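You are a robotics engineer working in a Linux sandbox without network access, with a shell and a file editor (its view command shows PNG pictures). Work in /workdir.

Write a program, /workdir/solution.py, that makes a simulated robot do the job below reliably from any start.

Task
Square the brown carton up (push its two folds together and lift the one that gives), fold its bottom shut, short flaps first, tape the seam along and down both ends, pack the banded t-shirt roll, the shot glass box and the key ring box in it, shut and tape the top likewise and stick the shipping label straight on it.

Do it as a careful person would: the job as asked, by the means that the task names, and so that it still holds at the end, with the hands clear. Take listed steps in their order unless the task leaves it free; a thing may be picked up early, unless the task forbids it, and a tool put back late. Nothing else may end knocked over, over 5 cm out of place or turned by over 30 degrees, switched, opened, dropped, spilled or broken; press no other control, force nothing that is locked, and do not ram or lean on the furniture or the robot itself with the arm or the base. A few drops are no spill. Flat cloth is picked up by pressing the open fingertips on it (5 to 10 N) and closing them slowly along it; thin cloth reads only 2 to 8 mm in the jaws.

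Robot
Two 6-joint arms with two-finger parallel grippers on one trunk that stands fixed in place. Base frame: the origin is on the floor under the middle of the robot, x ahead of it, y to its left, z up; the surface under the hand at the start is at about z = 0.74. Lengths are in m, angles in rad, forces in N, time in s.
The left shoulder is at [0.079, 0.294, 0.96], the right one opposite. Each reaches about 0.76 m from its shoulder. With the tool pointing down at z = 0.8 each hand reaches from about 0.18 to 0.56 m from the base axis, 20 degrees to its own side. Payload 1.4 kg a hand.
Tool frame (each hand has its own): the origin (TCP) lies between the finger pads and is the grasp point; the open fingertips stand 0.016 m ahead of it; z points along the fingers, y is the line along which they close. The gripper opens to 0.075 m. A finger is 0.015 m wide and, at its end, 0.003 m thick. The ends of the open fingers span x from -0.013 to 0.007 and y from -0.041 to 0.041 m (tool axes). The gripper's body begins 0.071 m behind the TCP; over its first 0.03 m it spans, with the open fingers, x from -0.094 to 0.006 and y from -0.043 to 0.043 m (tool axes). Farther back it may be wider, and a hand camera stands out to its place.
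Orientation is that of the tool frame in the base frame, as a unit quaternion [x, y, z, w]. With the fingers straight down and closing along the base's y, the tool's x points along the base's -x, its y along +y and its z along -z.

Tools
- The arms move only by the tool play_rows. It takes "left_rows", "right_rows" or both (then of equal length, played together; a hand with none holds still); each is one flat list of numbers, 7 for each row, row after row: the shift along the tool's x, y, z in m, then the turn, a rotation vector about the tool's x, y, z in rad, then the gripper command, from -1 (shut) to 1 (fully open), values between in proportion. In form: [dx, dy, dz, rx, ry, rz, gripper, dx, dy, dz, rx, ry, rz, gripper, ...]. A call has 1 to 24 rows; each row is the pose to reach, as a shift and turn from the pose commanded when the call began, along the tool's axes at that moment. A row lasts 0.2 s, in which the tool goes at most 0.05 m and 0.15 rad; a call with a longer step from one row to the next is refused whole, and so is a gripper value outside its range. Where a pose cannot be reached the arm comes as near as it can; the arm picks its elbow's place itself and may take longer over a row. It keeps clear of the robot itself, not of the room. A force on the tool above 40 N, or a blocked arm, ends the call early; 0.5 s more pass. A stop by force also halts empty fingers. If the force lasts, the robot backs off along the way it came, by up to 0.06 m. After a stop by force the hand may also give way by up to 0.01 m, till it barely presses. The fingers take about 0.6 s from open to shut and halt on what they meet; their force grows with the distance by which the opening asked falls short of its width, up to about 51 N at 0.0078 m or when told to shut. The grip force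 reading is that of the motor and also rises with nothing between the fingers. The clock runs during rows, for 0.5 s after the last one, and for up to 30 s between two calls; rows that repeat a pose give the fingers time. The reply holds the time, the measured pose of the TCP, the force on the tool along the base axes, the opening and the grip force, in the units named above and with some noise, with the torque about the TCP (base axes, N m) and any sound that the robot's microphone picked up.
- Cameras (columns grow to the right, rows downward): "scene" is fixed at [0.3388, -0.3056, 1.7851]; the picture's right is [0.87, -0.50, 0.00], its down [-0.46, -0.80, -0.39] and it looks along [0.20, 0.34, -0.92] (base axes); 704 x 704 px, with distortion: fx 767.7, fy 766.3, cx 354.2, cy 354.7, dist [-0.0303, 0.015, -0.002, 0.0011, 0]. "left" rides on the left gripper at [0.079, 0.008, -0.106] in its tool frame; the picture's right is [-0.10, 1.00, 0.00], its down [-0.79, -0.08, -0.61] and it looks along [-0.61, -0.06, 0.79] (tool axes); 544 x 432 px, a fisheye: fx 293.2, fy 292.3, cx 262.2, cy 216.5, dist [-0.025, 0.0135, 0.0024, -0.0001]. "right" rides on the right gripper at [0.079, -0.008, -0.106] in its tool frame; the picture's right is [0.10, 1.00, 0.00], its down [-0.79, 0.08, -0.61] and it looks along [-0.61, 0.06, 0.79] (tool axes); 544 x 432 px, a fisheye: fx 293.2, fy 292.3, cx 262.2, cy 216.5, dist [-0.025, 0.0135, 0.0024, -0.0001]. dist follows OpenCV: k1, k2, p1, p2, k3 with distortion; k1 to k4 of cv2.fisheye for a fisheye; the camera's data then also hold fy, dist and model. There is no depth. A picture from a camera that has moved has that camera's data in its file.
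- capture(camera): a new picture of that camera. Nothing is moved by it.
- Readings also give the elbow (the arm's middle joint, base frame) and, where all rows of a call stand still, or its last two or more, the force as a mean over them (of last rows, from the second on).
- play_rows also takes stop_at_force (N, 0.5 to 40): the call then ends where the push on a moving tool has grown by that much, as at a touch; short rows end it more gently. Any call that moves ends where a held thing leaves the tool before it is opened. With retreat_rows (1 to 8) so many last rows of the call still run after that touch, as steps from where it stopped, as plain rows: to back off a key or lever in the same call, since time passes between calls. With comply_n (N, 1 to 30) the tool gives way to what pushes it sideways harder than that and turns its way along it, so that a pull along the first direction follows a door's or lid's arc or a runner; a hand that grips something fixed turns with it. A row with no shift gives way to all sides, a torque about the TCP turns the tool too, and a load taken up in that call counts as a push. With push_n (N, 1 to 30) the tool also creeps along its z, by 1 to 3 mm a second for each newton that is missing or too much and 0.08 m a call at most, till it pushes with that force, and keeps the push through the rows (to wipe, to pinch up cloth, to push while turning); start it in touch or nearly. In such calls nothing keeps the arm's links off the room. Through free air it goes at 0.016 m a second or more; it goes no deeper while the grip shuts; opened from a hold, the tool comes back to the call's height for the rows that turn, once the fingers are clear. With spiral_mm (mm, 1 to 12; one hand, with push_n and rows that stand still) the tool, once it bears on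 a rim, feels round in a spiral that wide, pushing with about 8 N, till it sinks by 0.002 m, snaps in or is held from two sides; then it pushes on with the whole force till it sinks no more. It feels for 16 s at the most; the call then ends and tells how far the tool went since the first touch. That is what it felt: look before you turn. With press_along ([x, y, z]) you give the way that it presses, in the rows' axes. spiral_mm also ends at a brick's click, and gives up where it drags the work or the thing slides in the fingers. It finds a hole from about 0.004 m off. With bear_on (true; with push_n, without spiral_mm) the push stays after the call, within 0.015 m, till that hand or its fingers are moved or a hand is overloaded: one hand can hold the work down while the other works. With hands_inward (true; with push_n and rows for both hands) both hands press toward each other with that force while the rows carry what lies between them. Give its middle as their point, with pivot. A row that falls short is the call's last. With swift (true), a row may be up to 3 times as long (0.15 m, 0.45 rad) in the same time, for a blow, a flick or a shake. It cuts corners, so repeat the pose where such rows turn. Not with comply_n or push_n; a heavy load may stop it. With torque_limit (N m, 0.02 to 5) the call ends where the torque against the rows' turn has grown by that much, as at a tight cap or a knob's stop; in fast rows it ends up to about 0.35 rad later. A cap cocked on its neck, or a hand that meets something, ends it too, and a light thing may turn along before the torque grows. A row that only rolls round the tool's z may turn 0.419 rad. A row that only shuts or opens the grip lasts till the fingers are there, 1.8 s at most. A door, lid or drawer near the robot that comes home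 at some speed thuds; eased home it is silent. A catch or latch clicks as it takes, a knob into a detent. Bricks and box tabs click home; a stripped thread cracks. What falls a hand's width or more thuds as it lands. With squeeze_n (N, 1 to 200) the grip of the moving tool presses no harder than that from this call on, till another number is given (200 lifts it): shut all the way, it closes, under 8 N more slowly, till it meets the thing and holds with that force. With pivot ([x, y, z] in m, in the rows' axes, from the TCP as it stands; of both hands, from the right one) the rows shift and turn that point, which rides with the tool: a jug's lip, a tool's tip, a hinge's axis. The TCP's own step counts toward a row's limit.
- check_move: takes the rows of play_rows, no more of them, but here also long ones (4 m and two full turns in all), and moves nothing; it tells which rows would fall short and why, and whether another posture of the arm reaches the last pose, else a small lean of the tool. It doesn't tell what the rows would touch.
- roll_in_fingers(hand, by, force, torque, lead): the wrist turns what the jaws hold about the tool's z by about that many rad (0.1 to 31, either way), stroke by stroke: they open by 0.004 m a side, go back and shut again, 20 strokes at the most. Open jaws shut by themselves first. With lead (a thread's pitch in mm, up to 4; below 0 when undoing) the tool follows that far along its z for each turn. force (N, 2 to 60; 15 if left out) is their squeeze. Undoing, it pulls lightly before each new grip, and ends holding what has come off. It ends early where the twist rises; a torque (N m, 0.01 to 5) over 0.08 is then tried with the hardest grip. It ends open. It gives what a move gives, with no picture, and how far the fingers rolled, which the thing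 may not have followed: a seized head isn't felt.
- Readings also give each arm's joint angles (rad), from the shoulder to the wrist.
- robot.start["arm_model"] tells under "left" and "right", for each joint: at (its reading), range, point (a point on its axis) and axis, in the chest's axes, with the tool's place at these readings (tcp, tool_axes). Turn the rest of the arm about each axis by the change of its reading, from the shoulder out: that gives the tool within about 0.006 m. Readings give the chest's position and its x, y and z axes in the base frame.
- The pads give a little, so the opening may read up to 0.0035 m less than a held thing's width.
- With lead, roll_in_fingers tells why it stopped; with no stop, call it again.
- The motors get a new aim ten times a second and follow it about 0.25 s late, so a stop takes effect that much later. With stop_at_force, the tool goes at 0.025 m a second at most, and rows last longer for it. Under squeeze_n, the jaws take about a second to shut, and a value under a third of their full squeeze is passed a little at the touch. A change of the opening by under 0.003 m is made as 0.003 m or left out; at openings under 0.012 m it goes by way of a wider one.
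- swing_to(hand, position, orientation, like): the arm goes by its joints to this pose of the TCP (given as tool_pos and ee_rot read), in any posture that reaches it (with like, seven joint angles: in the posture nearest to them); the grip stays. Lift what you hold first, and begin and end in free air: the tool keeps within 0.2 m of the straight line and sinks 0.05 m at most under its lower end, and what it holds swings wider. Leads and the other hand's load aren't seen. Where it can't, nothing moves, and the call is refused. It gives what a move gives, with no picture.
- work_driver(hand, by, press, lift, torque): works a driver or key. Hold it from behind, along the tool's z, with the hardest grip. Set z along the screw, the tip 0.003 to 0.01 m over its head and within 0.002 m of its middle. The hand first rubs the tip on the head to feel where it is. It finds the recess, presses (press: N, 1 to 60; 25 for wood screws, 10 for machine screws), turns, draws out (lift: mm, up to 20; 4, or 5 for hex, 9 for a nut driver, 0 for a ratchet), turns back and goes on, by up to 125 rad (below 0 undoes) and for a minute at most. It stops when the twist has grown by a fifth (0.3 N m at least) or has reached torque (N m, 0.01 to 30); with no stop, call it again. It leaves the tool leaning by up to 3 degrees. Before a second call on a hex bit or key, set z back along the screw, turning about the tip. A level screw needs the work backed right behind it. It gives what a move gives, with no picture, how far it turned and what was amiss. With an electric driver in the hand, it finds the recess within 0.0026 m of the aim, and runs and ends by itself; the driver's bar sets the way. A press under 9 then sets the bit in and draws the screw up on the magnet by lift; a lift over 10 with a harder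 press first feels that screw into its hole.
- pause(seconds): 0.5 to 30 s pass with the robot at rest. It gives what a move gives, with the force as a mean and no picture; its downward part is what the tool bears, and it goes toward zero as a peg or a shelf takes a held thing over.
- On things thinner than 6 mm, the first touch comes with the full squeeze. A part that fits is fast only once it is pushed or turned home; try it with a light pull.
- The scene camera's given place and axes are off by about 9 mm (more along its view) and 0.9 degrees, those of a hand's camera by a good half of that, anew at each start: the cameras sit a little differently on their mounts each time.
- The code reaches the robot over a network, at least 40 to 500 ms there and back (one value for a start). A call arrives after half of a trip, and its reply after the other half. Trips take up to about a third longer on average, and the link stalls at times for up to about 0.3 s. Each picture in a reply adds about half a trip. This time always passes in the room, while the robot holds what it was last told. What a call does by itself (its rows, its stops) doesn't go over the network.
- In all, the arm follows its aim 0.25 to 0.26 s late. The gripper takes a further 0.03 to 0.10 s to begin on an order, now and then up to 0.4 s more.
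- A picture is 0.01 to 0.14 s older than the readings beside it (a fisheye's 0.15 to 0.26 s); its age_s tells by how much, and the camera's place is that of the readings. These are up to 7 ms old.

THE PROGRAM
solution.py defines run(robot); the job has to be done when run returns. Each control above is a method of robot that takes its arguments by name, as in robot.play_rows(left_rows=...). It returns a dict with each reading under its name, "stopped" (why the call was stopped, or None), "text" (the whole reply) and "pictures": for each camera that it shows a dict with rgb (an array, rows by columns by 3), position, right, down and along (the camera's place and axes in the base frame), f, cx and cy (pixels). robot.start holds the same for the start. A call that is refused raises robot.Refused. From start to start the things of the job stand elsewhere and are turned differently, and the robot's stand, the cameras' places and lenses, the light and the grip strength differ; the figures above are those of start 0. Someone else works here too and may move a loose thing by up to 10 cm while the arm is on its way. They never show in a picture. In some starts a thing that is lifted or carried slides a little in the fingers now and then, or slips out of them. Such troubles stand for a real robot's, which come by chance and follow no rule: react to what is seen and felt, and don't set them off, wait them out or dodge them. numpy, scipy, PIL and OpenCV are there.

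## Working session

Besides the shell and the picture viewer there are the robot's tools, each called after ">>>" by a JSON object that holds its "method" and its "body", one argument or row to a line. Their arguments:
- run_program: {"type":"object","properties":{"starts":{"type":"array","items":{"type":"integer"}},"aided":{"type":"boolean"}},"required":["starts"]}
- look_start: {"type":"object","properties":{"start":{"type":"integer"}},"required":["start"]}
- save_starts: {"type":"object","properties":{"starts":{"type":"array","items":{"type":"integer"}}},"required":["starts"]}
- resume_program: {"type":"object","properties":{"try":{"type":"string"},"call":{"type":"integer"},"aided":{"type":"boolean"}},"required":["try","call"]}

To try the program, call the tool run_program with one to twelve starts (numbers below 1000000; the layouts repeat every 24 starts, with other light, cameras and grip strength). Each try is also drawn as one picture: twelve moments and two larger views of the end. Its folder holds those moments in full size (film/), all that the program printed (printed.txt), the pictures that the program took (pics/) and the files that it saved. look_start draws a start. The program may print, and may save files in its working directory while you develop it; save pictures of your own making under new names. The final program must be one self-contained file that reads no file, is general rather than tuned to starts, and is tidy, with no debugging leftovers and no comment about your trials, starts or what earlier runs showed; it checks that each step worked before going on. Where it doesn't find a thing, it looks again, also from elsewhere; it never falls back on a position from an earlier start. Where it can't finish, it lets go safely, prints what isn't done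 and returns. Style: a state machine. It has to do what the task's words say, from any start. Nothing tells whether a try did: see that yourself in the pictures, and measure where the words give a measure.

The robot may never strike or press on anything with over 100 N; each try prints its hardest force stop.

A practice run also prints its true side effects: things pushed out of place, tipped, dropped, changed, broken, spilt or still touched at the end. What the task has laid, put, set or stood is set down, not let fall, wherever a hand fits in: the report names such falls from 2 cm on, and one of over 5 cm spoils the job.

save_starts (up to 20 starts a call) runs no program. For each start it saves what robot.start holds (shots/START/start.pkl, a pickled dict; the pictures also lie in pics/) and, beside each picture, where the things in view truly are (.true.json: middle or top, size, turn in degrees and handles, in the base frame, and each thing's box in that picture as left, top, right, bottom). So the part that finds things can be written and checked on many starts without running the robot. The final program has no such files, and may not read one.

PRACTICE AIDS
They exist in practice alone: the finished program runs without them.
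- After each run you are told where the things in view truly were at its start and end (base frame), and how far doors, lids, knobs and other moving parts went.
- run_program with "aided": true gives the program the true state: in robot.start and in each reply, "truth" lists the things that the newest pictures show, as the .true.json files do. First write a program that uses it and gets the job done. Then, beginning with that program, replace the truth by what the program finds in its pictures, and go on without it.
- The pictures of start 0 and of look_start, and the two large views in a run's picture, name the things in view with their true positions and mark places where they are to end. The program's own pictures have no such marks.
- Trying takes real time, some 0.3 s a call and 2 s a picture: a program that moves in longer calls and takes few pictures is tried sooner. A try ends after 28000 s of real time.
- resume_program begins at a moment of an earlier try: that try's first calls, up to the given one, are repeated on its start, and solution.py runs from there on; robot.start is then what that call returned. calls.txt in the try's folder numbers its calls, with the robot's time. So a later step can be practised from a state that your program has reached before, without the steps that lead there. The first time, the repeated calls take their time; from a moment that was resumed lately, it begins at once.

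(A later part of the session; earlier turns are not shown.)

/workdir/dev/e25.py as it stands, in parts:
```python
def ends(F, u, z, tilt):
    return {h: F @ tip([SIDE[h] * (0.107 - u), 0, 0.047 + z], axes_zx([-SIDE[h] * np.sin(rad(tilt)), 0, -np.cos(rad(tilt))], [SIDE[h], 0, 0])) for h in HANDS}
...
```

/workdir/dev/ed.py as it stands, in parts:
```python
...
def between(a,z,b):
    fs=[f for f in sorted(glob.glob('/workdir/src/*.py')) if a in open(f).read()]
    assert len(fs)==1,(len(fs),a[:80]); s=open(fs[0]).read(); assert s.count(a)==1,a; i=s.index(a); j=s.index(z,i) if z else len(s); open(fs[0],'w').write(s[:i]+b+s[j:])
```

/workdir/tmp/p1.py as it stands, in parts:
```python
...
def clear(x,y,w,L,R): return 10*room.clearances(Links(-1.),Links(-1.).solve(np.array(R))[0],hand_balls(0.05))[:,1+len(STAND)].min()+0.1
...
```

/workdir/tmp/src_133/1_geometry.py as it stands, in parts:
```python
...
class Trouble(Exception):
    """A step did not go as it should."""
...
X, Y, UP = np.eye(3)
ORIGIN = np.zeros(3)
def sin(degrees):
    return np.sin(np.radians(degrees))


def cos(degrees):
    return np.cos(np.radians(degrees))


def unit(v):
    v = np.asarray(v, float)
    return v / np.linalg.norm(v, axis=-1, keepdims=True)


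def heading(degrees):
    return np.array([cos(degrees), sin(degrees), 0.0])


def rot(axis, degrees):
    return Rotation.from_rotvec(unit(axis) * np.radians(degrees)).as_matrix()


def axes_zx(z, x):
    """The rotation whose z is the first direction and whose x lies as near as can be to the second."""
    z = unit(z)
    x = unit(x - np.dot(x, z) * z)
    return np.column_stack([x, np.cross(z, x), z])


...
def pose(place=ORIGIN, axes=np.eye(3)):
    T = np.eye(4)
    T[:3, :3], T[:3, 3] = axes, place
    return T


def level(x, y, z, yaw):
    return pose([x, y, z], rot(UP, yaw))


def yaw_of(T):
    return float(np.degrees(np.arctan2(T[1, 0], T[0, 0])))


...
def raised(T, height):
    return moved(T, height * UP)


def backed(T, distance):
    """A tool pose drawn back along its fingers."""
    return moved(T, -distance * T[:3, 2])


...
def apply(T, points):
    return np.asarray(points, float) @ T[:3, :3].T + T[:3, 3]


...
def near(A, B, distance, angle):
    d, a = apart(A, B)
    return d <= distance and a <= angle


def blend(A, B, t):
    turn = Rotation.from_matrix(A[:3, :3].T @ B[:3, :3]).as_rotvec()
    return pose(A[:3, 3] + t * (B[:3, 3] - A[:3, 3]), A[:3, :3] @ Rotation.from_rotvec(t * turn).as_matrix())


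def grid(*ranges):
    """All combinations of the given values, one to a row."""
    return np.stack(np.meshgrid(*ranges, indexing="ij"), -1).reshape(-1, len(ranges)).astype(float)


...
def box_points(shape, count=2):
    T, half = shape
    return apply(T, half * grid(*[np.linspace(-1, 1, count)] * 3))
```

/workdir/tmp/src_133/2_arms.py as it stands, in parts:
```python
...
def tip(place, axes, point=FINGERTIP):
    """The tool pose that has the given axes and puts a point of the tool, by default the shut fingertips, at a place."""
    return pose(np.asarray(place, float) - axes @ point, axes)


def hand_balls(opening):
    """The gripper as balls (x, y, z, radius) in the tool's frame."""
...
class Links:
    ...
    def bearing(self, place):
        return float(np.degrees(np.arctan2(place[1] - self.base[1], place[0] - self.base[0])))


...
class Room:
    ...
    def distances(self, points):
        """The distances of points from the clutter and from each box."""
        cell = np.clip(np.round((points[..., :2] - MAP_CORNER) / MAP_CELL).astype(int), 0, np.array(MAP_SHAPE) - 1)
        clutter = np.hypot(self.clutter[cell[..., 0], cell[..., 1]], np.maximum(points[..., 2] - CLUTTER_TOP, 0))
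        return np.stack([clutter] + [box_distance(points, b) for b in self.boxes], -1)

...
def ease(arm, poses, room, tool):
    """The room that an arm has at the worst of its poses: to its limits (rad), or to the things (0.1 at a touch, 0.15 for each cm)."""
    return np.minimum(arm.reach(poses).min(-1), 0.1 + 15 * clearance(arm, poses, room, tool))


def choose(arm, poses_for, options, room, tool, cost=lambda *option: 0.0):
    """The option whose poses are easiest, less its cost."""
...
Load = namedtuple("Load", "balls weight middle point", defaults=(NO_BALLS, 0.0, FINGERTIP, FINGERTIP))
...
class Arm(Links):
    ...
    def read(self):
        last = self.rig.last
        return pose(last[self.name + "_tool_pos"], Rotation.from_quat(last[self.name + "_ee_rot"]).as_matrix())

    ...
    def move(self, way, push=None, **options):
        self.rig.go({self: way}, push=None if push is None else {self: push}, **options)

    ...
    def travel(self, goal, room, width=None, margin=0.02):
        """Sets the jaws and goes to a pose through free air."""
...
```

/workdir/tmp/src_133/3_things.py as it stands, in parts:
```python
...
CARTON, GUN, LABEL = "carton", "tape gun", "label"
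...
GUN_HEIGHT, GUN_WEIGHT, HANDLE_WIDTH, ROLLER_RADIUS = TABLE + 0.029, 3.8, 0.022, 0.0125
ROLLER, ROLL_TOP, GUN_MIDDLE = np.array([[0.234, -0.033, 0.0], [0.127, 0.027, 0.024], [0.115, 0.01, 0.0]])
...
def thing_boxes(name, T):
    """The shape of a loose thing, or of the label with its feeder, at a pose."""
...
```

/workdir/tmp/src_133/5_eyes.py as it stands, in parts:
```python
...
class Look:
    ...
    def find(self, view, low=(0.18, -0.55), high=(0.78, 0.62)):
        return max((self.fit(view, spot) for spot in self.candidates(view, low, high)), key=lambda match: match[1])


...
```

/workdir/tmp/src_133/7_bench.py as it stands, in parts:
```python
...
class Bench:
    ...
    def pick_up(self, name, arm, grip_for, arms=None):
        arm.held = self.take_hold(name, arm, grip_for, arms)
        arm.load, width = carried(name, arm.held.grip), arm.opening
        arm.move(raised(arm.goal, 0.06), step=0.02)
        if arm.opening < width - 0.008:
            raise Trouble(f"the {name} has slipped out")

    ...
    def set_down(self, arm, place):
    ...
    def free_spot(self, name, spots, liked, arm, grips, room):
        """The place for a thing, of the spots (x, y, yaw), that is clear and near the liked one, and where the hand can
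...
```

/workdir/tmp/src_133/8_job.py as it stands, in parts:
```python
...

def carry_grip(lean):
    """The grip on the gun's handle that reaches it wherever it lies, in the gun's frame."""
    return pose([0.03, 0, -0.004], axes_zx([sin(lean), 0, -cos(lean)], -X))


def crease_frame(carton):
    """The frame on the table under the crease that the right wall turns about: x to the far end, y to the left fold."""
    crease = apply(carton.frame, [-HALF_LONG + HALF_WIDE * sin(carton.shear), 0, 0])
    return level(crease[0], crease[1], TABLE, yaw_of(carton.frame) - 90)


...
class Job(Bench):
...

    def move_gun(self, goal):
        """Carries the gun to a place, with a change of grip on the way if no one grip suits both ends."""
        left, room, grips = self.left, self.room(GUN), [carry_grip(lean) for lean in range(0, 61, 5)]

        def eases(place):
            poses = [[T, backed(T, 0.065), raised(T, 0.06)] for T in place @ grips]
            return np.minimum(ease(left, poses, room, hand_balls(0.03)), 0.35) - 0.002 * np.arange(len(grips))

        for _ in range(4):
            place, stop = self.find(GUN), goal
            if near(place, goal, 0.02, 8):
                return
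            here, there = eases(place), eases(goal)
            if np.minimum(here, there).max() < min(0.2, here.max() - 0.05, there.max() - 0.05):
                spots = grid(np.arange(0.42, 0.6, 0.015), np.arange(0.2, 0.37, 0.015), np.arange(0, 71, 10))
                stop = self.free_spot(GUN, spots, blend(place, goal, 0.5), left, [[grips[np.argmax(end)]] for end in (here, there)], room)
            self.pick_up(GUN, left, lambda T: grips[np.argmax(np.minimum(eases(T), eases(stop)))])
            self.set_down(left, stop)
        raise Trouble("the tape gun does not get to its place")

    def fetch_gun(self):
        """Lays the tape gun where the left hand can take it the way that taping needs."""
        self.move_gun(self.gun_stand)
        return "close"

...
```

```bash
cd /workdir; cat src/5_eyes.py | cut -c1-170 | sed -n 1,260p
```

```text
# ------------------------------------------------------------------------------------------------------------ seeing

def polish(score, start, steps, halvings=4):
    """Climbs from a start to the nearest peak of a score that takes many rows of parameters at once."""
    best, steps = np.array(start, float), np.array(steps, float)
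    stencil = grid(*[(0, -1, 1)] * len(best))
    for _ in range(60):
        tries = best + stencil * steps
        scores = score(tries)
        k = int(np.argmax(scores))
        best = tries[k]
        if k == 0:
            steps, halvings = steps / 2, halvings - 1
            if halvings < 0:
                break
    return best, float(scores[k])


def placed(points, spots):
    """Points of a thing's own frame for each row (x, y, yaw) of spots."""
    x, y, yaw = (spots[:, i, None] for i in range(3))
    a, b, z = points.T
    return np.stack([x + a * cos(yaw) - b * sin(yaw), y + a * sin(yaw) + b * cos(yaw), z + 0 * x], -1)


class Look:
    """How a thing looks from above: points of its top, in its own frame but at their true heights, and their tones.
    Points that stand for the table around it also have the direction that leads away from it."""

    def __init__(self, points, colours, cell=0.004, outward=None):
        self.points, self.tones, self.cell, self.outward = points, colours, cell, outward

    @classmethod
    def painted(cls, spacing, *patches):
        """Patches painted one over the other, each (colour, height, x0, x1, y0, y1) or (colour, height, x, y, radius),
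        in mm. A colour of None leaves the patch out, and TABLE_GREY stands for the table."""
        ticks = np.arange(-260 + spacing / 2, 260, spacing)
        points = grid(ticks, ticks, [0])
        colours, (x, y, _) = np.zeros((len(points), 4)), points.T
        for colour, height, *shape in patches:
            if len(shape) == 3:
                inside = np.hypot(x - shape[0], y - shape[1]) <= shape[2]
            else:
                inside = (shape[0] <= x) & (x <= shape[1]) & (shape[2] <= y) & (y <= shape[3])
            colours[inside], points[inside, 2] = (*colour, 1) if colour else 0, height
        used = colours[:, 3] > 0
        soft = cv2.GaussianBlur(colours.reshape(len(ticks), -1, 4), (0, 0), 1.1 / spacing).reshape(-1, 4)[used]
        points, on_thing = points[used] / 1000, (colours[used, :3] != TABLE_GREY).any(1)
        flat = points * [1, 1, 0]
        outward = flat - flat[on_thing][KDTree(flat[on_thing]).query(flat)[1]]
        return cls(points + TABLE * UP, tones(soft[:, :3] / soft[:, 3:]), max(0.004, 0.002 * spacing),
                   outward / (np.linalg.norm(outward, axis=1, keepdims=True) + 1e-9))

    def likeness(self, view, points, shown=slice(None)):
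        """How well the picture matches at each set of places for the points: 1 if fully, 0 if not at all."""
        seen, wanted = view.sample(view.tones, points[..., shown, :]), self.tones[shown]
        seen, wanted = seen - seen.mean(-2, keepdims=True), wanted - wanted.mean(0)
        return 2 * (seen * wanted).sum((-1, -2)) / ((seen ** 2).sum((-1, -2)) + (wanted ** 2).sum())

    def candidates(self, view, low, high, count=5):
        """The spots between two corners where the thing is most likely to lie."""
        n = int(np.linalg.norm(self.points[:, :2], axis=1).max() / self.cell) + 1
        xs, ys = (np.arange(a - n * self.cell, b + n * self.cell, self.cell / 2) for a, b in zip(low, high))
        plan = view.sample(view.tones, grid(xs, ys, [np.median(self.points[:, 2])])).reshape(len(xs), len(ys), 3)
        plan = cv2.resize(plan, None, fx=0.5, fy=0.5, interpolation=cv2.INTER_AREA)
        yaws, scores = np.arange(0, 360, 10), []
        for yaw in yaws:
            cells = tuple(np.round(placed(self.points, np.array([[0, 0, yaw]]))[0, :, :2] / self.cell).astype(int).T + n)
            mask, pattern = np.zeros((2 * n + 1,) * 2, np.float32), np.zeros((2 * n + 1,) * 2 + (3,), np.float32)
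            np.add.at(mask, cells, 1 / len(self.points))
            np.add.at(pattern, cells, (self.tones - self.tones.mean(0)) / len(self.points))
            means = [cv2.matchTemplate(image, mask, cv2.TM_CCORR) for image in (*cv2.split(plan), (plan ** 2).sum(-1))]
            spread = means[3] - sum(mean ** 2 for mean in means[:3])
            scores.append(2 * cv2.matchTemplate(plan, pattern, cv2.TM_CCORR) / (spread + self.tones.var(0).sum()))
        scores, spots = np.array(scores), []
        for _ in range(count):
            k, i, j = np.unravel_index(np.argmax(scores), scores.shape)
            spots.append((low[0] + i * self.cell, low[1] + j * self.cell, yaws[k]))
            scores[np.abs(wrapped(yaws - yaws[k])) < 60, max(i - 5, 0):i + 6, max(j - 5, 0):j + 6] = -1
        return np.array(spots)

    def fit(self, view, spot, least_shown=0.88, core=0.075):
        """The spot (x, y, yaw) nearby that matches best, and its likeness, if enough of the thing's core is in sight."""
        ray = rot(UP, -spot[2]) @ (view.eye - [*spot[:2], TABLE])
        past_sides = np.abs(self.outward @ ray / ray[2]) * (self.points[:, 2] - TABLE)
        points, radii = self.points + self.outward * past_sides[:, None], np.linalg.norm(self.points[:, :2], axis=1)
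        shown = view.shows(placed(points, np.array([spot]))[0])
        if min(shown[radii < core].mean(), shown.mean() + 0.3) < least_shown:
            return None, -1.0
        steps = self.cell * np.array([1, 1, np.degrees(1 / radii.mean())])
        return polish(lambda spots: self.likeness(view, placed(points, spots), shown), spot, steps, 5)

    def find(self, view, low=(0.18, -0.55), high=(0.78, 0.62)):
        return max((self.fit(view, spot) for spot in self.candidates(view, low, high)), key=lambda match: match[1])


TABLE_GREY, WHITE, DARK, RED, AMBER, BROWN = (140, 140, 140), (190, 190, 190), (42, 43, 47), (160, 52, 48), (150, 95, 42), (150, 116, 80)
BLUES = (125, 160, 175), (85, 132, 162), (62, 98, 145), (50, 62, 108)
LOOKS = {
    "t-shirt roll": Look.painted(
        2.5, (TABLE_GREY, 20, -88, 88, -39, 39), (None, 0, -81, 81, -32, 32), (DARK, 36, -73, 73, -22, 22),
        ((190, 150, 105), 38, -25, 25, -22, 22), ((215, 210, 210), 40, -16, 16, -11, 11), ((220, 125, 70), 40, 0, 0, 9)),
    "shot glass box": Look.painted(
        1.5, (WHITE, 45, -43, 43, -21, 21), ((125, 125, 128), 45, 11, 36, 1, 9), ((120, 120, 123), 45, 8, 40, -9, -2),
        *[(blue, 45, x, 10.4 - 7.2 * k + 1.7 * cos(24 * (x + 30 + 2.4 * k)), 2) for x in range(-35, -1) for k, blue in enumerate(BLUES)]),
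    "key ring box": Look.painted(
        1.5, ((200, 165, 190), 26, -44, 44, -24, 24), ((195, 90, 145), 26, -17, 0, 16), ((205, 175, 75), 26, -17, 0, 6),
        ((150, 124, 144), 26, 15, 38, 1, 11), ((145, 120, 138), 26, 13, 40, -11, -1)),
    GUN: Look.painted(
        3, (TABLE_GREY, 25, -75, 55, -33, 33), (None, 0, -68, 60, -22, 22), (RED, 44, -58, 58, -10, 10), (AMBER, 53, 127, 27, 52),
        (RED, 55, 127, 27, 37), (DARK, 56, 234, -33, 10)),
    LABEL: Look.painted(
        2, (DARK, 75, -30, 80, -56, 56), (WHITE, 75, -57, 57, -38, 38), ((115, 115, 115), 75, -45, -21, -26, 26),
        ((155, 155, 155), 75, 10, 50, -15, 33))}
LIKE_ENOUGH = {"shot glass box": 0.68, GUN: 0.8, LABEL: 0.85}
FLAT_LOOK = Look.painted(4, (TABLE_GREY, 5, -205, 205, -147, 147), (BROWN, 8, -182, 182, -125, 125), ((70, 55, 40), 10, 28, 32, -122, -52),
                         ((70, 55, 40), 10, 28, 32, 52, 122))
PRINT_LOOK = Look.painted(1.5, (WHITE, 0, -38, 36, -34, 34), ((115, 115, 115), 0, -38, -21, -26, 26),
                          *[((140, 140, 140), 0, x - 1.6, x + 1.6, low, 31) for x, low in ((-6, -30), (3, -32), (14, -10), (21, -30), (28, -6))])


def key_ring_spot(view, spot):
    """The key ring box's round print matches at any angle. This turns a spot about it to where the pink ground and the lettering lie."""
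    points, flower = LOOKS["key ring box"].points, -0.017 * X
    radii, (x, y, _) = np.linalg.norm((points - flower)[:, :2], axis=1), points.T
    middle = apply(level(spot[0], spot[1], 0, spot[2]), flower)
    spots = np.array([(*(middle - rot(UP, yaw) @ flower)[:2], yaw) for yaw in spot[2] + np.arange(0, 360, 2)])
    ink = cv2.morphologyEx(view.tones[..., 0], cv2.MORPH_BLACKHAT, np.ones((7, 7), np.uint8))
    pink = view.sample(view.tones, placed(points, spots)) @ [0, 1, -0.3]
    off_colour = np.minimum(np.abs(pink[:, radii > 0.019] - np.median(pink[:, np.abs(radii - 0.0215) < 0.002])), 0.25)
    lettering = view.sample(ink, placed(points[(np.abs(x - 0.0265) < 0.014) & (np.abs(y) < 0.011)], spots))
    return spots[np.argmax(lettering.mean(1) - 2 * off_colour.mean(1))]


def matched_pose(view, name, spot):
    x, y, yaw = key_ring_spot(view, spot) if name == "key ring box" else spot
    return level(x, y, HEIGHTS.get(name, TABLE), yaw)


def find_thing(view, name, was=None):
    """The pose of a loose thing: near where it was, if that is given, or else anywhere on the table."""
    for area in [(was[:2, 3] - 0.15, was[:2, 3] + 0.15), ()] if was is not None else [()]:
        spot, likeness = LOOKS[name].find(view, *area)
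        if likeness > LIKE_ENOUGH.get(name, 0.74):
            return matched_pose(view, name, spot)
    return None


def still_there(view, name, place):
    """Whether the part of a thing that is in sight shows at the given place."""
    spot, likeness = LOOKS[name].fit(view, (*place[:2, 3], yaw_of(place)), 0.4)
    return likeness > 0.62 and near(matched_pose(view, name, spot), place, 0.008, 6)


def find_flat(view):
    """The flat carton. Only its slots tell one fold from the other, so both ways round are tried on the same part of the picture."""
    spot, likeness = FLAT_LOOK.find(view, (0.25, -0.2), (0.68, 0.3))
    if likeness > 0.5:
        spot, likeness = max((FLAT_LOOK.fit(view, spot + [0, 0, turn], 0.85, 0.3) for turn in (0, 180)), key=lambda match: match[1])
    return lying(*spot, FLAT_SHEAR) if likeness > 0.5 else None


def label_error(view, frame, droops=(0,)):
    """How the label's print is shifted and turned from a frame. While it hangs it droops from its nip by about one of the angles."""
    def points(rows):
        x, y, _ = np.moveaxis(placed(PRINT_LOOK.points, rows) - LABEL_NIP, -1, 0)
        return apply(frame, LABEL_NIP + np.stack([x * cos(rows[:, 3:]), y, -x * sin(rows[:, 3:])], -1))

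    def likeness(rows):
        return PRINT_LOOK.likeness(view, points(rows), shown)

    shown = ~view.outside(points(np.array([[0, 0, 0, np.mean(droops)]]))[0])
    if shown.mean() < 0.8:
        return None
    starts = []
    for droop in droops:
        rows = grid(np.arange(-0.018, 0.019, 0.002), np.arange(-0.02, 0.021, 0.008), range(-20, 21, 4), [droop])
        starts.append(polish(likeness, rows[np.argmax(likeness(rows))], (0.001, 0.002, 1, 2 * (droop > 0))))
    (x, y, turn, droop), score = max(starts, key=lambda start: start[1])
    note("label print", 1000 * x, 1000 * y, turn, droop, score)
    return level(x, y, 0, turn) if score > 0.6 and max(abs(x), abs(y)) < 0.024 else None


def gun_grip(view, tool):
    """The grip on the gun, which may have slid and turned between the pads, from the amber roll under the hand's camera."""
    gun, ring = tool @ inv(TAPE_GRIP), np.array([heading(a) for a in range(0, 360, 6)])

    def slip(x, y, turn):
        return pose(TAPE_GRIP[:3, 3] + [x, y, 0], rot(Y, turn)) @ pose(-TAPE_GRIP[:3, 3])

    def contrast(slips, width):
        circles = ROLL_TOP + ring[:, None] * np.array([[0.0535 - width], [0.0535 + width]])
        points = np.array([apply(gun @ slip(*numbers), circles) for numbers in slips])
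        step, shown = np.diff(view.sample(view.tones, points), axis=-2)[..., 0, :], ~view.outside(points, 12).any(-1)
        return (np.clip(np.abs(step[..., 0]) - step[..., 2], -0.3, 0.6) * shown).sum(-1) / (shown.sum(-1) + 3)

    slips = grid(np.linspace(-0.018, 0.018, 13), (-0.002, 0.001), range(-15, 16, 3))
    best = slips[np.argmax(contrast(slips, 0.002))]
    for width in (0.001, 0.0005, 0.00025):
        best = polish(lambda tries: contrast(tries, width), best, (width, width, 1000 * width), 3)[0]
    if contrast([best], 0.001)[0] < 0.36:
        raise Trouble("the tape gun does not sit in the hand as it should")
    return inv(slip(*best)) @ TAPE_GRIP


def clutter_map(views, boxes):
    """For each cell of the table, the distance to the nearest cell that no view shows bare or under one of the boxes."""
    cells = grid(*[corner + MAP_CELL * np.arange(n) for corner, n in zip(MAP_CORNER, MAP_SHAPE)], [TABLE])
    bare, known = np.zeros(len(cells), bool), np.zeros(len(cells), bool)
    for view in views:
        light = cv2.GaussianBlur(np.log(view.rgb.astype(np.float32).mean(-1) + 8), (0, 0), 1.0)
        slope = np.hypot(cv2.Sobel(light, -1, 1, 0), cv2.Sobel(light, -1, 0, 1)) / 8
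        shown, brightness = view.shows(cells), view.sample(light, cells)
        smooth = shown & (view.sample(cv2.dilate(slope, np.ones((3, 3))), cells) < 0.09)
        bare |= smooth & (brightness > np.percentile(brightness[smooth], 70) - 0.85)
        known |= np.any([view.behind(cells, shape, 0.014) for shape in boxes], 0) & ~view.outside(cells)
    free = (bare | known | (cells[:, 0] < TABLE_EDGE + 0.02)).reshape(MAP_SHAPE).astype(np.uint8)
    _, islands, sizes, _ = cv2.connectedComponentsWithStats(1 - free)
    free[sizes[islands, cv2.CC_STAT_AREA] < 12] = 1
    return cv2.distanceTransform(free, cv2.DIST_L2, 5) * MAP_CELL
```

```bash
cd /workdir; python3 dev/pic 134:354 2 1.1 281 323 286 300
```

```text
(no output)
```

View /workdir/tmp/a.png

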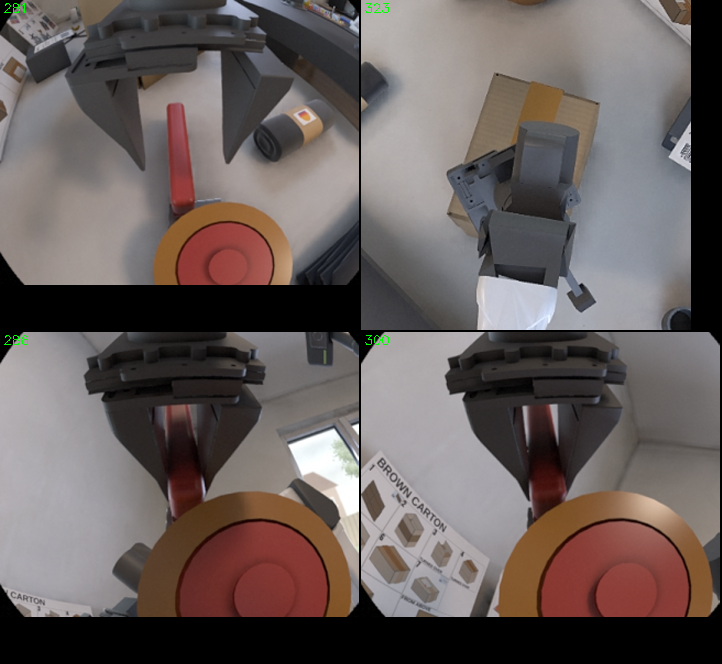

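```bash
cd /workdir
cat > tmp/e.py <<'EOF'
exec(open('/workdir/dev/ed.py').read())
between('''def carry_grip(lean):''', '''def crease_frame(carton):''', '''def carry_grip(lean, flip=0):
    """The grip on the gun's handle for moving it about the table, in the gun's frame."""
    return pose([0.03, 0, -0.004], axes_zx([sin(lean), 0, -cos(lean)], -heading(flip)))


''')
between('''    def move_gun(self, goal):''', '''    def fetch_gun(self):''', '''    def draw_in_gun(self, grips):
        """Presses on the gun's hub and slides it to the nearest spot where the hand can take it by one of the grips."""
        left, place, room = self.left, self.places[GUN], self.room(GUN)
        spots = grid(np.arange(0.3, 0.66, 0.015), np.arange(0.1, 0.46, 0.015), [yaw_of(place)])
        goal = self.free_spot(GUN, spots, place, left, [grips], room)

        def poses(lean):
            outward = heading(left.bearing(apply(place, ROLL_TOP)))
            return [tip(apply(T, ROLL_TOP), axes_zx(outward * sin(lean) - UP * cos(lean), -outward)) for T in (place, goal)]

        start, end = poses(*choose(left, poses, grid(range(0, 61, 10)), room, hand_balls(0), lambda lean: 0.004 * lean))
        self.travel(left, raised(start, 0.04), 0.0)
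        left.move([start, start], [ORIGIN, -10 * UP], step=0.01, hold=1)
        left.move([start, end], 5 * unit((end - start)[:3, 3]) - 10 * UP, step=0.012, hold=1)
        left.move([left.at, raised(left.at, 0.04)], ORIGIN, step=0.02)
        self.places[GUN] = goal

    def move_gun(self, goal):
        """Carries the gun to a place, with a change of grip on the way if no one grip suits both ends."""
        options = [(lean, 0) for lean in range(0, 61, 5)] + [(0, 180), (-15, 180), (-15, 0), (15, 180)]
        left, room, grips = self.left, self.room(GUN), [carry_grip(*option) for option in options]
        awkwardness = [0.0004 * abs(lean) + 0.06 * (flip > 0 or lean < 0) for lean, flip in options]

        def eases(place):
            poses = [[T, backed(T, 0.065), raised(T, 0.06)] for T in place @ grips]
            return np.minimum(ease(left, poses, room, hand_balls(0.03)), 0.35) - awkwardness

        for _ in range(6):
            place, stop = self.find(GUN), goal
            if near(place, goal, 0.02, 8):
                return
            here, there = eases(place), eases(goal)
            note("gun", place[:2, 3], round(yaw_of(place)), options[np.argmax(here)], round(here.max(), 2), options[np.argmax(np.minimum(here, there))], round(np.minimum(here, there).max(), 2))
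            if here.max() < -0.02:
                self.draw_in_gun(grips)
                continue
            if np.minimum(here, there).max() < min(0.2, here.max() - 0.05, there.max() - 0.05):
                spots = grid(np.arange(0.42, 0.6, 0.015), np.arange(0.2, 0.37, 0.015), np.arange(0, 71, 10))
                stop = self.free_spot(GUN, spots, blend(place, goal, 0.5), left, [[grips[np.argmax(end)]] for end in (here, there)], room)
            self.pick_up(GUN, left, lambda T: grips[np.argmax(np.minimum(eases(T), eases(stop)))])
            self.set_down(left, stop)
        raise Trouble("the tape gun does not get to its place")

''')
EOF
python3 tmp/e.py; grep -n "def unit\|def heading" -A4 src/1_geometry.py
cat > dev/gundrop <<'EOF'
#!/usr/bin/env python3
# gundrop start n : dry run to stow_gun, then n random landing poses
import sys,copy
A=sys.argv[1:]; sys.argv=['x','STOP_AT="check_tape"',A[0]]
exec(open('/workdir/dev/dryrun').read())
dice=np.random.default_rng(int(A[0])); job=JOB; rob=job.rig.robot._r
keep=(dict(rob.state),dict(rob.T),job.rig.last,[(a.sent,a.goal,a.jaws) for a in job.arms])
LOG=[]
def note(*a):
    if str(a[0]).startswith(('!!','gun')): LOG.append(' '.join(str(np.round(x,2) if isinstance(x,np.ndarray) else x) for x in a))
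ok=0;n=0
while n<int(A[1]):
    yaw=dice.uniform(-180,180); hub=np.array([dice.uniform(0.42,0.72),dice.uniform(0.12,0.42),GUN_HEIGHT]); P=level(*(hub-rot(UP,yaw)@[0.127,0.027,0]),yaw)
    if job.room(GUN).distances(np.vstack([box_points(b,4) for b in thing_boxes(GUN,P)])).min()<0.004: continue
    n+=1; rob.state,rob.T,job.rig.last=dict(keep[0]),dict(keep[1]),keep[2]
    for a,k in zip(job.arms,keep[3]): a.sent,a.goal,a.jaws=k; a.held=None; a.load=Load(); a.push=ORIGIN
    job.places[GUN]=P; LOG.clear()
    try: job.move_gun(job.gun_stand); r='ok'; ok+=1
    except Trouble as t: r=str(t)
    if r!='ok' or any(l.startswith('!!') and 'draw_in' not in l for l in LOG): print(hub[:2].round(2),round(yaw),r,'|',' | '.join(LOG)[:330])
print('ok',ok,'of',n)
EOF
chmod +x dev/gundrop; (timeout 500 dev/gundrop 18 30 > tmp/g1.txt 2>&1 &  sleep 1; timeout 500 dev/gundrop 4 30 > tmp/g2.txt 2>&1; wait); cat tmp/g1.txt tmp/g2.txt | cut -c1-360
```

```text
38:def unit(v):
39-    v = np.asarray(v, float)
40-    return v / np.linalg.norm(v, axis=-1, keepdims=True)
41-
42-
43:def heading(degrees):
44-    return np.array([cos(degrees), sin(degrees), 0.0])
45-
46-
47-def rot(axis, degrees):
start 18 [-0.05  0.  ]
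    == END check_tape #270 t=503
    cpu 27
ok 30 of 30
start 4 [0. 0.]
    == END check_tape #269 t=501
    cpu 28
[0.69 0.26] 16 ok | gun [0.58 0.2 ] 16 (25, 0) 0.34 (20, 0) 0.23 | !!CLUTTER check_tape None:pick_up<move_gun<<module> left -0.009
[0.57 0.39] -77 ok | gun [0.52 0.51] -77 (0, 0) 0.35 (0, 0) 0.35 | !!CLUTTER check_tape None:pick_up<move_gun<<module> left -0.006
ok 30 of 30
```

```bash
cd /workdir; dev/build 134:354:321 CHECKS=False 'STOP_AT="pack"'
```

```text
resume 134_start354 call 321 ck_0321_stow_gun.pkl
```

>>> {"method": "resume_program", "body": {
  "try": "134_start354",
  "call": 321
}}

```text
start 354: the program ran to its end; ended at 797 s after 49 calls; force stops 0; side effects: none; picture: runs/135_start354/film.png
truly, at the start (base frame, m): banded t-shirt roll middle [0.338, 0.311, 0.76], turned 33.0 degrees; brown carton inside top [0.448, 0.053, 0.818], turned 162.0 degrees; shot glass box middle [0.274, -0.146, 0.762], turned -15.0 degrees; key ring box middle [0.525, -0.222, 0.753], turned 140.0 degrees; shipping label middle [0.653, -0.15, 0.815], turned -78.0 degrees; brown carton back bottom flap middle [0.32, 0.143, 0.751], turned to 0.0 degrees (shut 90.0, open 0.0); silicone wrap middle [0.422, -0.398, 0.772], turned -90.0 degrees; white shot glass middle [0.417, -0.676, 0.78], turned -90.0 degrees; brown carton back wall middle [0.291, 0.058, 0.751], turned to 178.0 degrees (shut 90.0, open 0.0); brown carton front bottom flap middle [0.462, 0.095, 0.742], turned to 0.0 degrees (shut 90.0, open 0.0); oven rack middle [0.482, -0.54, 0.799], turned -90.0 degrees; brown carton left bottom flap middle [0.489, 0.082, 0.748], turned to 0.0 degrees (shut 90.0, open 0.0); silicone wrap middle [0.505, -0.398, 0.772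], turned -90.0 degrees; brown carton left wall middle [0.462, 0.001, 0.748], turned to 2.0 degrees (shut 90.0, open 0.0); silicone wrap middle [0.422, -0.315, 0.772], turned -90.0 degrees; brown carton back top flap middle [0.263, -0.026, 0.751], turned to 0.0 degrees (shut 90.0, open 0.0)
truly, at the end (base frame, m): brown carton middle [0.35, 0.104, 0.792], turned 3.0 degrees; banded t-shirt roll middle [0.302, 0.32, 0.76], turned 0.0 degrees; brown carton inside top [0.354, 0.028, 0.748], turned 3.0 degrees; shot glass box middle [0.281, -0.317, 0.762], turned 0.0 degrees; key ring box middle [0.285, -0.423, 0.753], turned 105.0 degrees; shipping label middle [0.653, -0.15, 0.815], turned -78.0 degrees; brown carton front top flap middle [0.35, 0.104, 0.881], turned to 0.4 degrees (shut 90.0, open 0.0); brown carton back wall middle [0.359, -0.049, 0.792], turned to 90.3 degrees (shut 90.0, open 0.0); brown carton back top flap middle [0.359, -0.048, 0.881], turned to 1.1 degrees (shut 90.0, open 0.0); brown carton front bottom flap middle [0.352, 0.066, 0.742], turned to 90.2 degrees (shut 90.0, open 0.0); brown carton back bottom flap middle [0.357, -0.011, 0.742], turned to 90.1 degrees (shut 90.0, open 0.0); brown carton left top flap middle [0.248, 0.022, 0.877], turned to 0.0 degrees (shut 90.0, open 0.0); brown carton left wall middle [0.248, 0.022, 0.792], turned to 89.7 degrees (shut 90.0, open 0.0); brown carton left bottom flap middle [0.286, 0.024, 0.746], turned to 89.9 degrees (shut 90.0, open 0.0); brown carton right bottom flap middle [0.423, 0.031, 0.746], turned to 89.9 degrees (shut 90.0, open 0.0); brown carton right top flap middle [0.461, 0.034, 0.877], turned to -0.0 degrees (shut 90.0, open 0.0)
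truly, parts that move: brown carton back bottom flap turns from 90 (shut) to 0 (open) degrees: 0 at the start, -8.9 to 90.3 on the way, 90.1 at the end; brown carton back wall turns from 90 (shut) to 0 (open) degrees: 178 at the start, 45 to 178 on the way, 90.3 at the end; brown carton front bottom flap turns from 90 (shut) to 0 (open) degrees: 0 at the start, -8.1 to 90.3 on the way, 90.2 at the end; brown carton left bottom flap turns from 90 (shut) to 0 (open) degrees: 0 at the start, -0.9 to 95.8 on the way, 89.9 at the end; brown carton left wall turns from 90 (shut) to 0 (open) degrees: 2 at the start, 2 to 135 on the way, 89.7 at the end; brown carton back top flap turns from 90 (shut) to 0 (open) degrees: 0 at the start, -2.2 to 2.4 on the way, 1.1 at the end; brown carton right top flap turns from 90 (shut) to 0 (open) degrees: -0 at the start, -0.1 to -0 on the way, -0 at the end; brown carton front top flap turns from 90 (shut) to 0 (open) degrees: 0 at the start, -0.3 to 2.2 on the way, 0.4 at the end
```

```bash
cd /workdir; d=$(ls -d runs/135_*); cat $d/log.txt | cut -c1-160; head -22 $d/moves.txt | cut -c1-150
```

```text
== stow_gun #321 t=686
  #323 scene find_thing tape gun [0.804 0.284 0.769] yaw 173.9 (1.1s)
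gun [0.804 0.284] 174 (-15, 0) -1.1 (-15, 0) -1.1
spot tape gun [  0.615   0.37  173.944] 0.029 0.33
  #330 scene find_thing tape gun [0.621 0.367 0.769] yaw 173.0 (0.5s)
gun [0.621 0.367] 173 (-15, 180) 0.2 (-15, 180) 0.04
spot tape gun [ 0.555  0.245 70.   ] 0.075 0.2
  #333 left still_there tape gun 0.87 [-1.3  4.5  0.6]
  #343 scene find_thing tape gun [0.552 0.244 0.769] yaw 69.5 (0.5s)
gun [0.552 0.244] 69 (10, 0) 0.35 (10, 0) 0.35
  #345 left still_there tape gun 0.93 [ 0.2 -6.8  0.6]
  #355 scene find_thing tape gun [0.477 0.288 0.769] yaw 69.2 (0.6s)
== check_tape #355 t=751
  #357 scene find_carton c [0.42  0.011 0.865] yaw 27.6 up 1.00 shear 0 flaps [90. 90. 90. 90.] (6.8s)
taped 1.0
== turn_over #357 t=755
  #358 scene find_carton c [0.42  0.011 0.865] yaw 27.5 up 1.00 shear 0 flaps [90. 90. 90. 90.] (6.3s)
  #370 scene find_carton c [0.353 0.028 0.793] yaw 3.2 up 1.00 shear -0 flaps [-1. -0.  5.  1.] (4.9s)
== END pack #370 t=797
#322 stow_gun 2198 l 12 at [ 315  302 1001] F [1 0 0] q [-0.01 -0.23  0.    1.92  1.09  1.57  0.04] gap 0.02 miss 2
#324 stow_gun 2198 l 1 at [ 315  302 1001] F [0 1 0] q [-0.01 -0.23  0.    1.92  1.09  1.57  0.04] gap 0.0 miss 1
#325 stow_gun 2198 l 12 at [664 272 848] F [-3  1  0] q [0.05 0.88 0.   1.17 0.33 1.58 0.05] gap 0.0 miss 3
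#326 stow_gun 2198 l 9 at [663 273 806] F [ 1  0 10] q [0.05 0.94 0.   1.23 0.21 1.58 0.05] gap 0.0 miss 3 STRAIN [  1  76  48 117  -3   0] 79
#327 stow_gun 2198 l 21 at [475 361 807] F [ 3 -1 12] q [-0.19  0.36  0.    2.26 -0.22  1.44 -0.13] gap 0.0 miss 5 STRAIN [-10  61  68 201  46  -9] 97
#328 stow_gun 2198 l 6 at [474 360 844] F [ 1 -1 -4] q [-0.18  0.26  0.    2.21 -0.06  1.44 -0.13] gap 0.0 miss 3
#329 stow_gun 2198 l 8 at [315 301 998] F [ 0  1 -1] q [-0.01 -0.23  0.    1.94  1.08  1.57  0.05] gap 0.0 miss 2
#331 stow_gun 2198 l 1 at [314 301 998] F [-1  0  0] q [-0.01 -0.23  0.    1.94  1.08  1.57  0.05] gap 0.0605 miss 2
#332 stow_gun 2198 l 11 at [575 371 833] F [0 0 0] q [-0.14  0.93  0.    1.02  0.86  1.52 -0.2 ] gap 0.0605 miss 5
#334 stow_gun 2198 l 4 at [590 370 767] F [-15  -1   1] q [-0.13  1.1   0.    0.96  0.76  1.52 -0.2 ] gap 0.0605 miss 2
#335 stow_gun 2198 l 5 at [591 371 768] F [3 0 2] q [-0.14  1.1   0.    0.95  0.76  1.52 -0.19] gap 0.0219 miss 3
#336 stow_gun 2198 l 3 at [589 372 818] F [11  1 -5] q [-0.14  1.06  0.    0.83  0.94  1.52 -0.2 ] gap 0.0219 miss 8
#337 stow_gun 2198 l 17 at [565 274 814] F [ 4  1 -4] q [ 0.05  1.02  0.    0.92  1.21  1.32 -1.83] gap 0.0219 miss 1
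#338 stow_gun 2198 l 4 at [566 273 771] F [ 1  0 -4] q [ 0.05  1.07  0.    1.    1.08  1.32 -1.83] gap 0.0219 miss 3
#339 stow_gun 2198 l 2 at [565 273 768] F [1 1 2] q [ 0.05  1.08  0.    1.    1.08  1.32 -1.83] gap 0.0219 miss 5
#340 stow_gun 2198 l 5 at [565 273 768] F [1 0 0] q [ 0.05  1.08  0.    1.    1.08  1.32 -1.83] gap 0.0598 miss 5
#341 stow_gun 2198 l 2 at [570 286 825] F [-12   0  -2] q [ 0.03  1.05  0.    0.81  1.3   1.33 -1.85] gap 0.0598 miss 4
#342 stow_gun 2198 l 17 at [ 313  300 1000] F [ 2 -1  2] q [ 0.   -0.24  0.    1.93  1.09  1.58  0.05] gap 0.0598 miss 2
#344 stow_gun 2198 l 11 at [562 261 832] F [-4  1  0] q [0.05 0.94 0.   1.   1.07 1.74 1.31] gap 0.0598 miss 5
#346 stow_gun 2198 l 4 at [563 269 769] F [-2  0  1] q [0.03 1.03 0.   1.08 0.89 1.74 1.29] gap 0.0598 miss 5
#347 stow_gun 2198 l 5 at [563 270 768] F [-2  0  1] q [0.03 1.03 0.   1.08 0.9  1.74 1.29] gap 0.0219 miss 4
#348 stow_gun 2198 l 3 at [562 270 821] F [-10   0  -6] q [0.03 0.98 0.   0.97 1.07 1.74 1.29] gap 0.0219 miss 4
```

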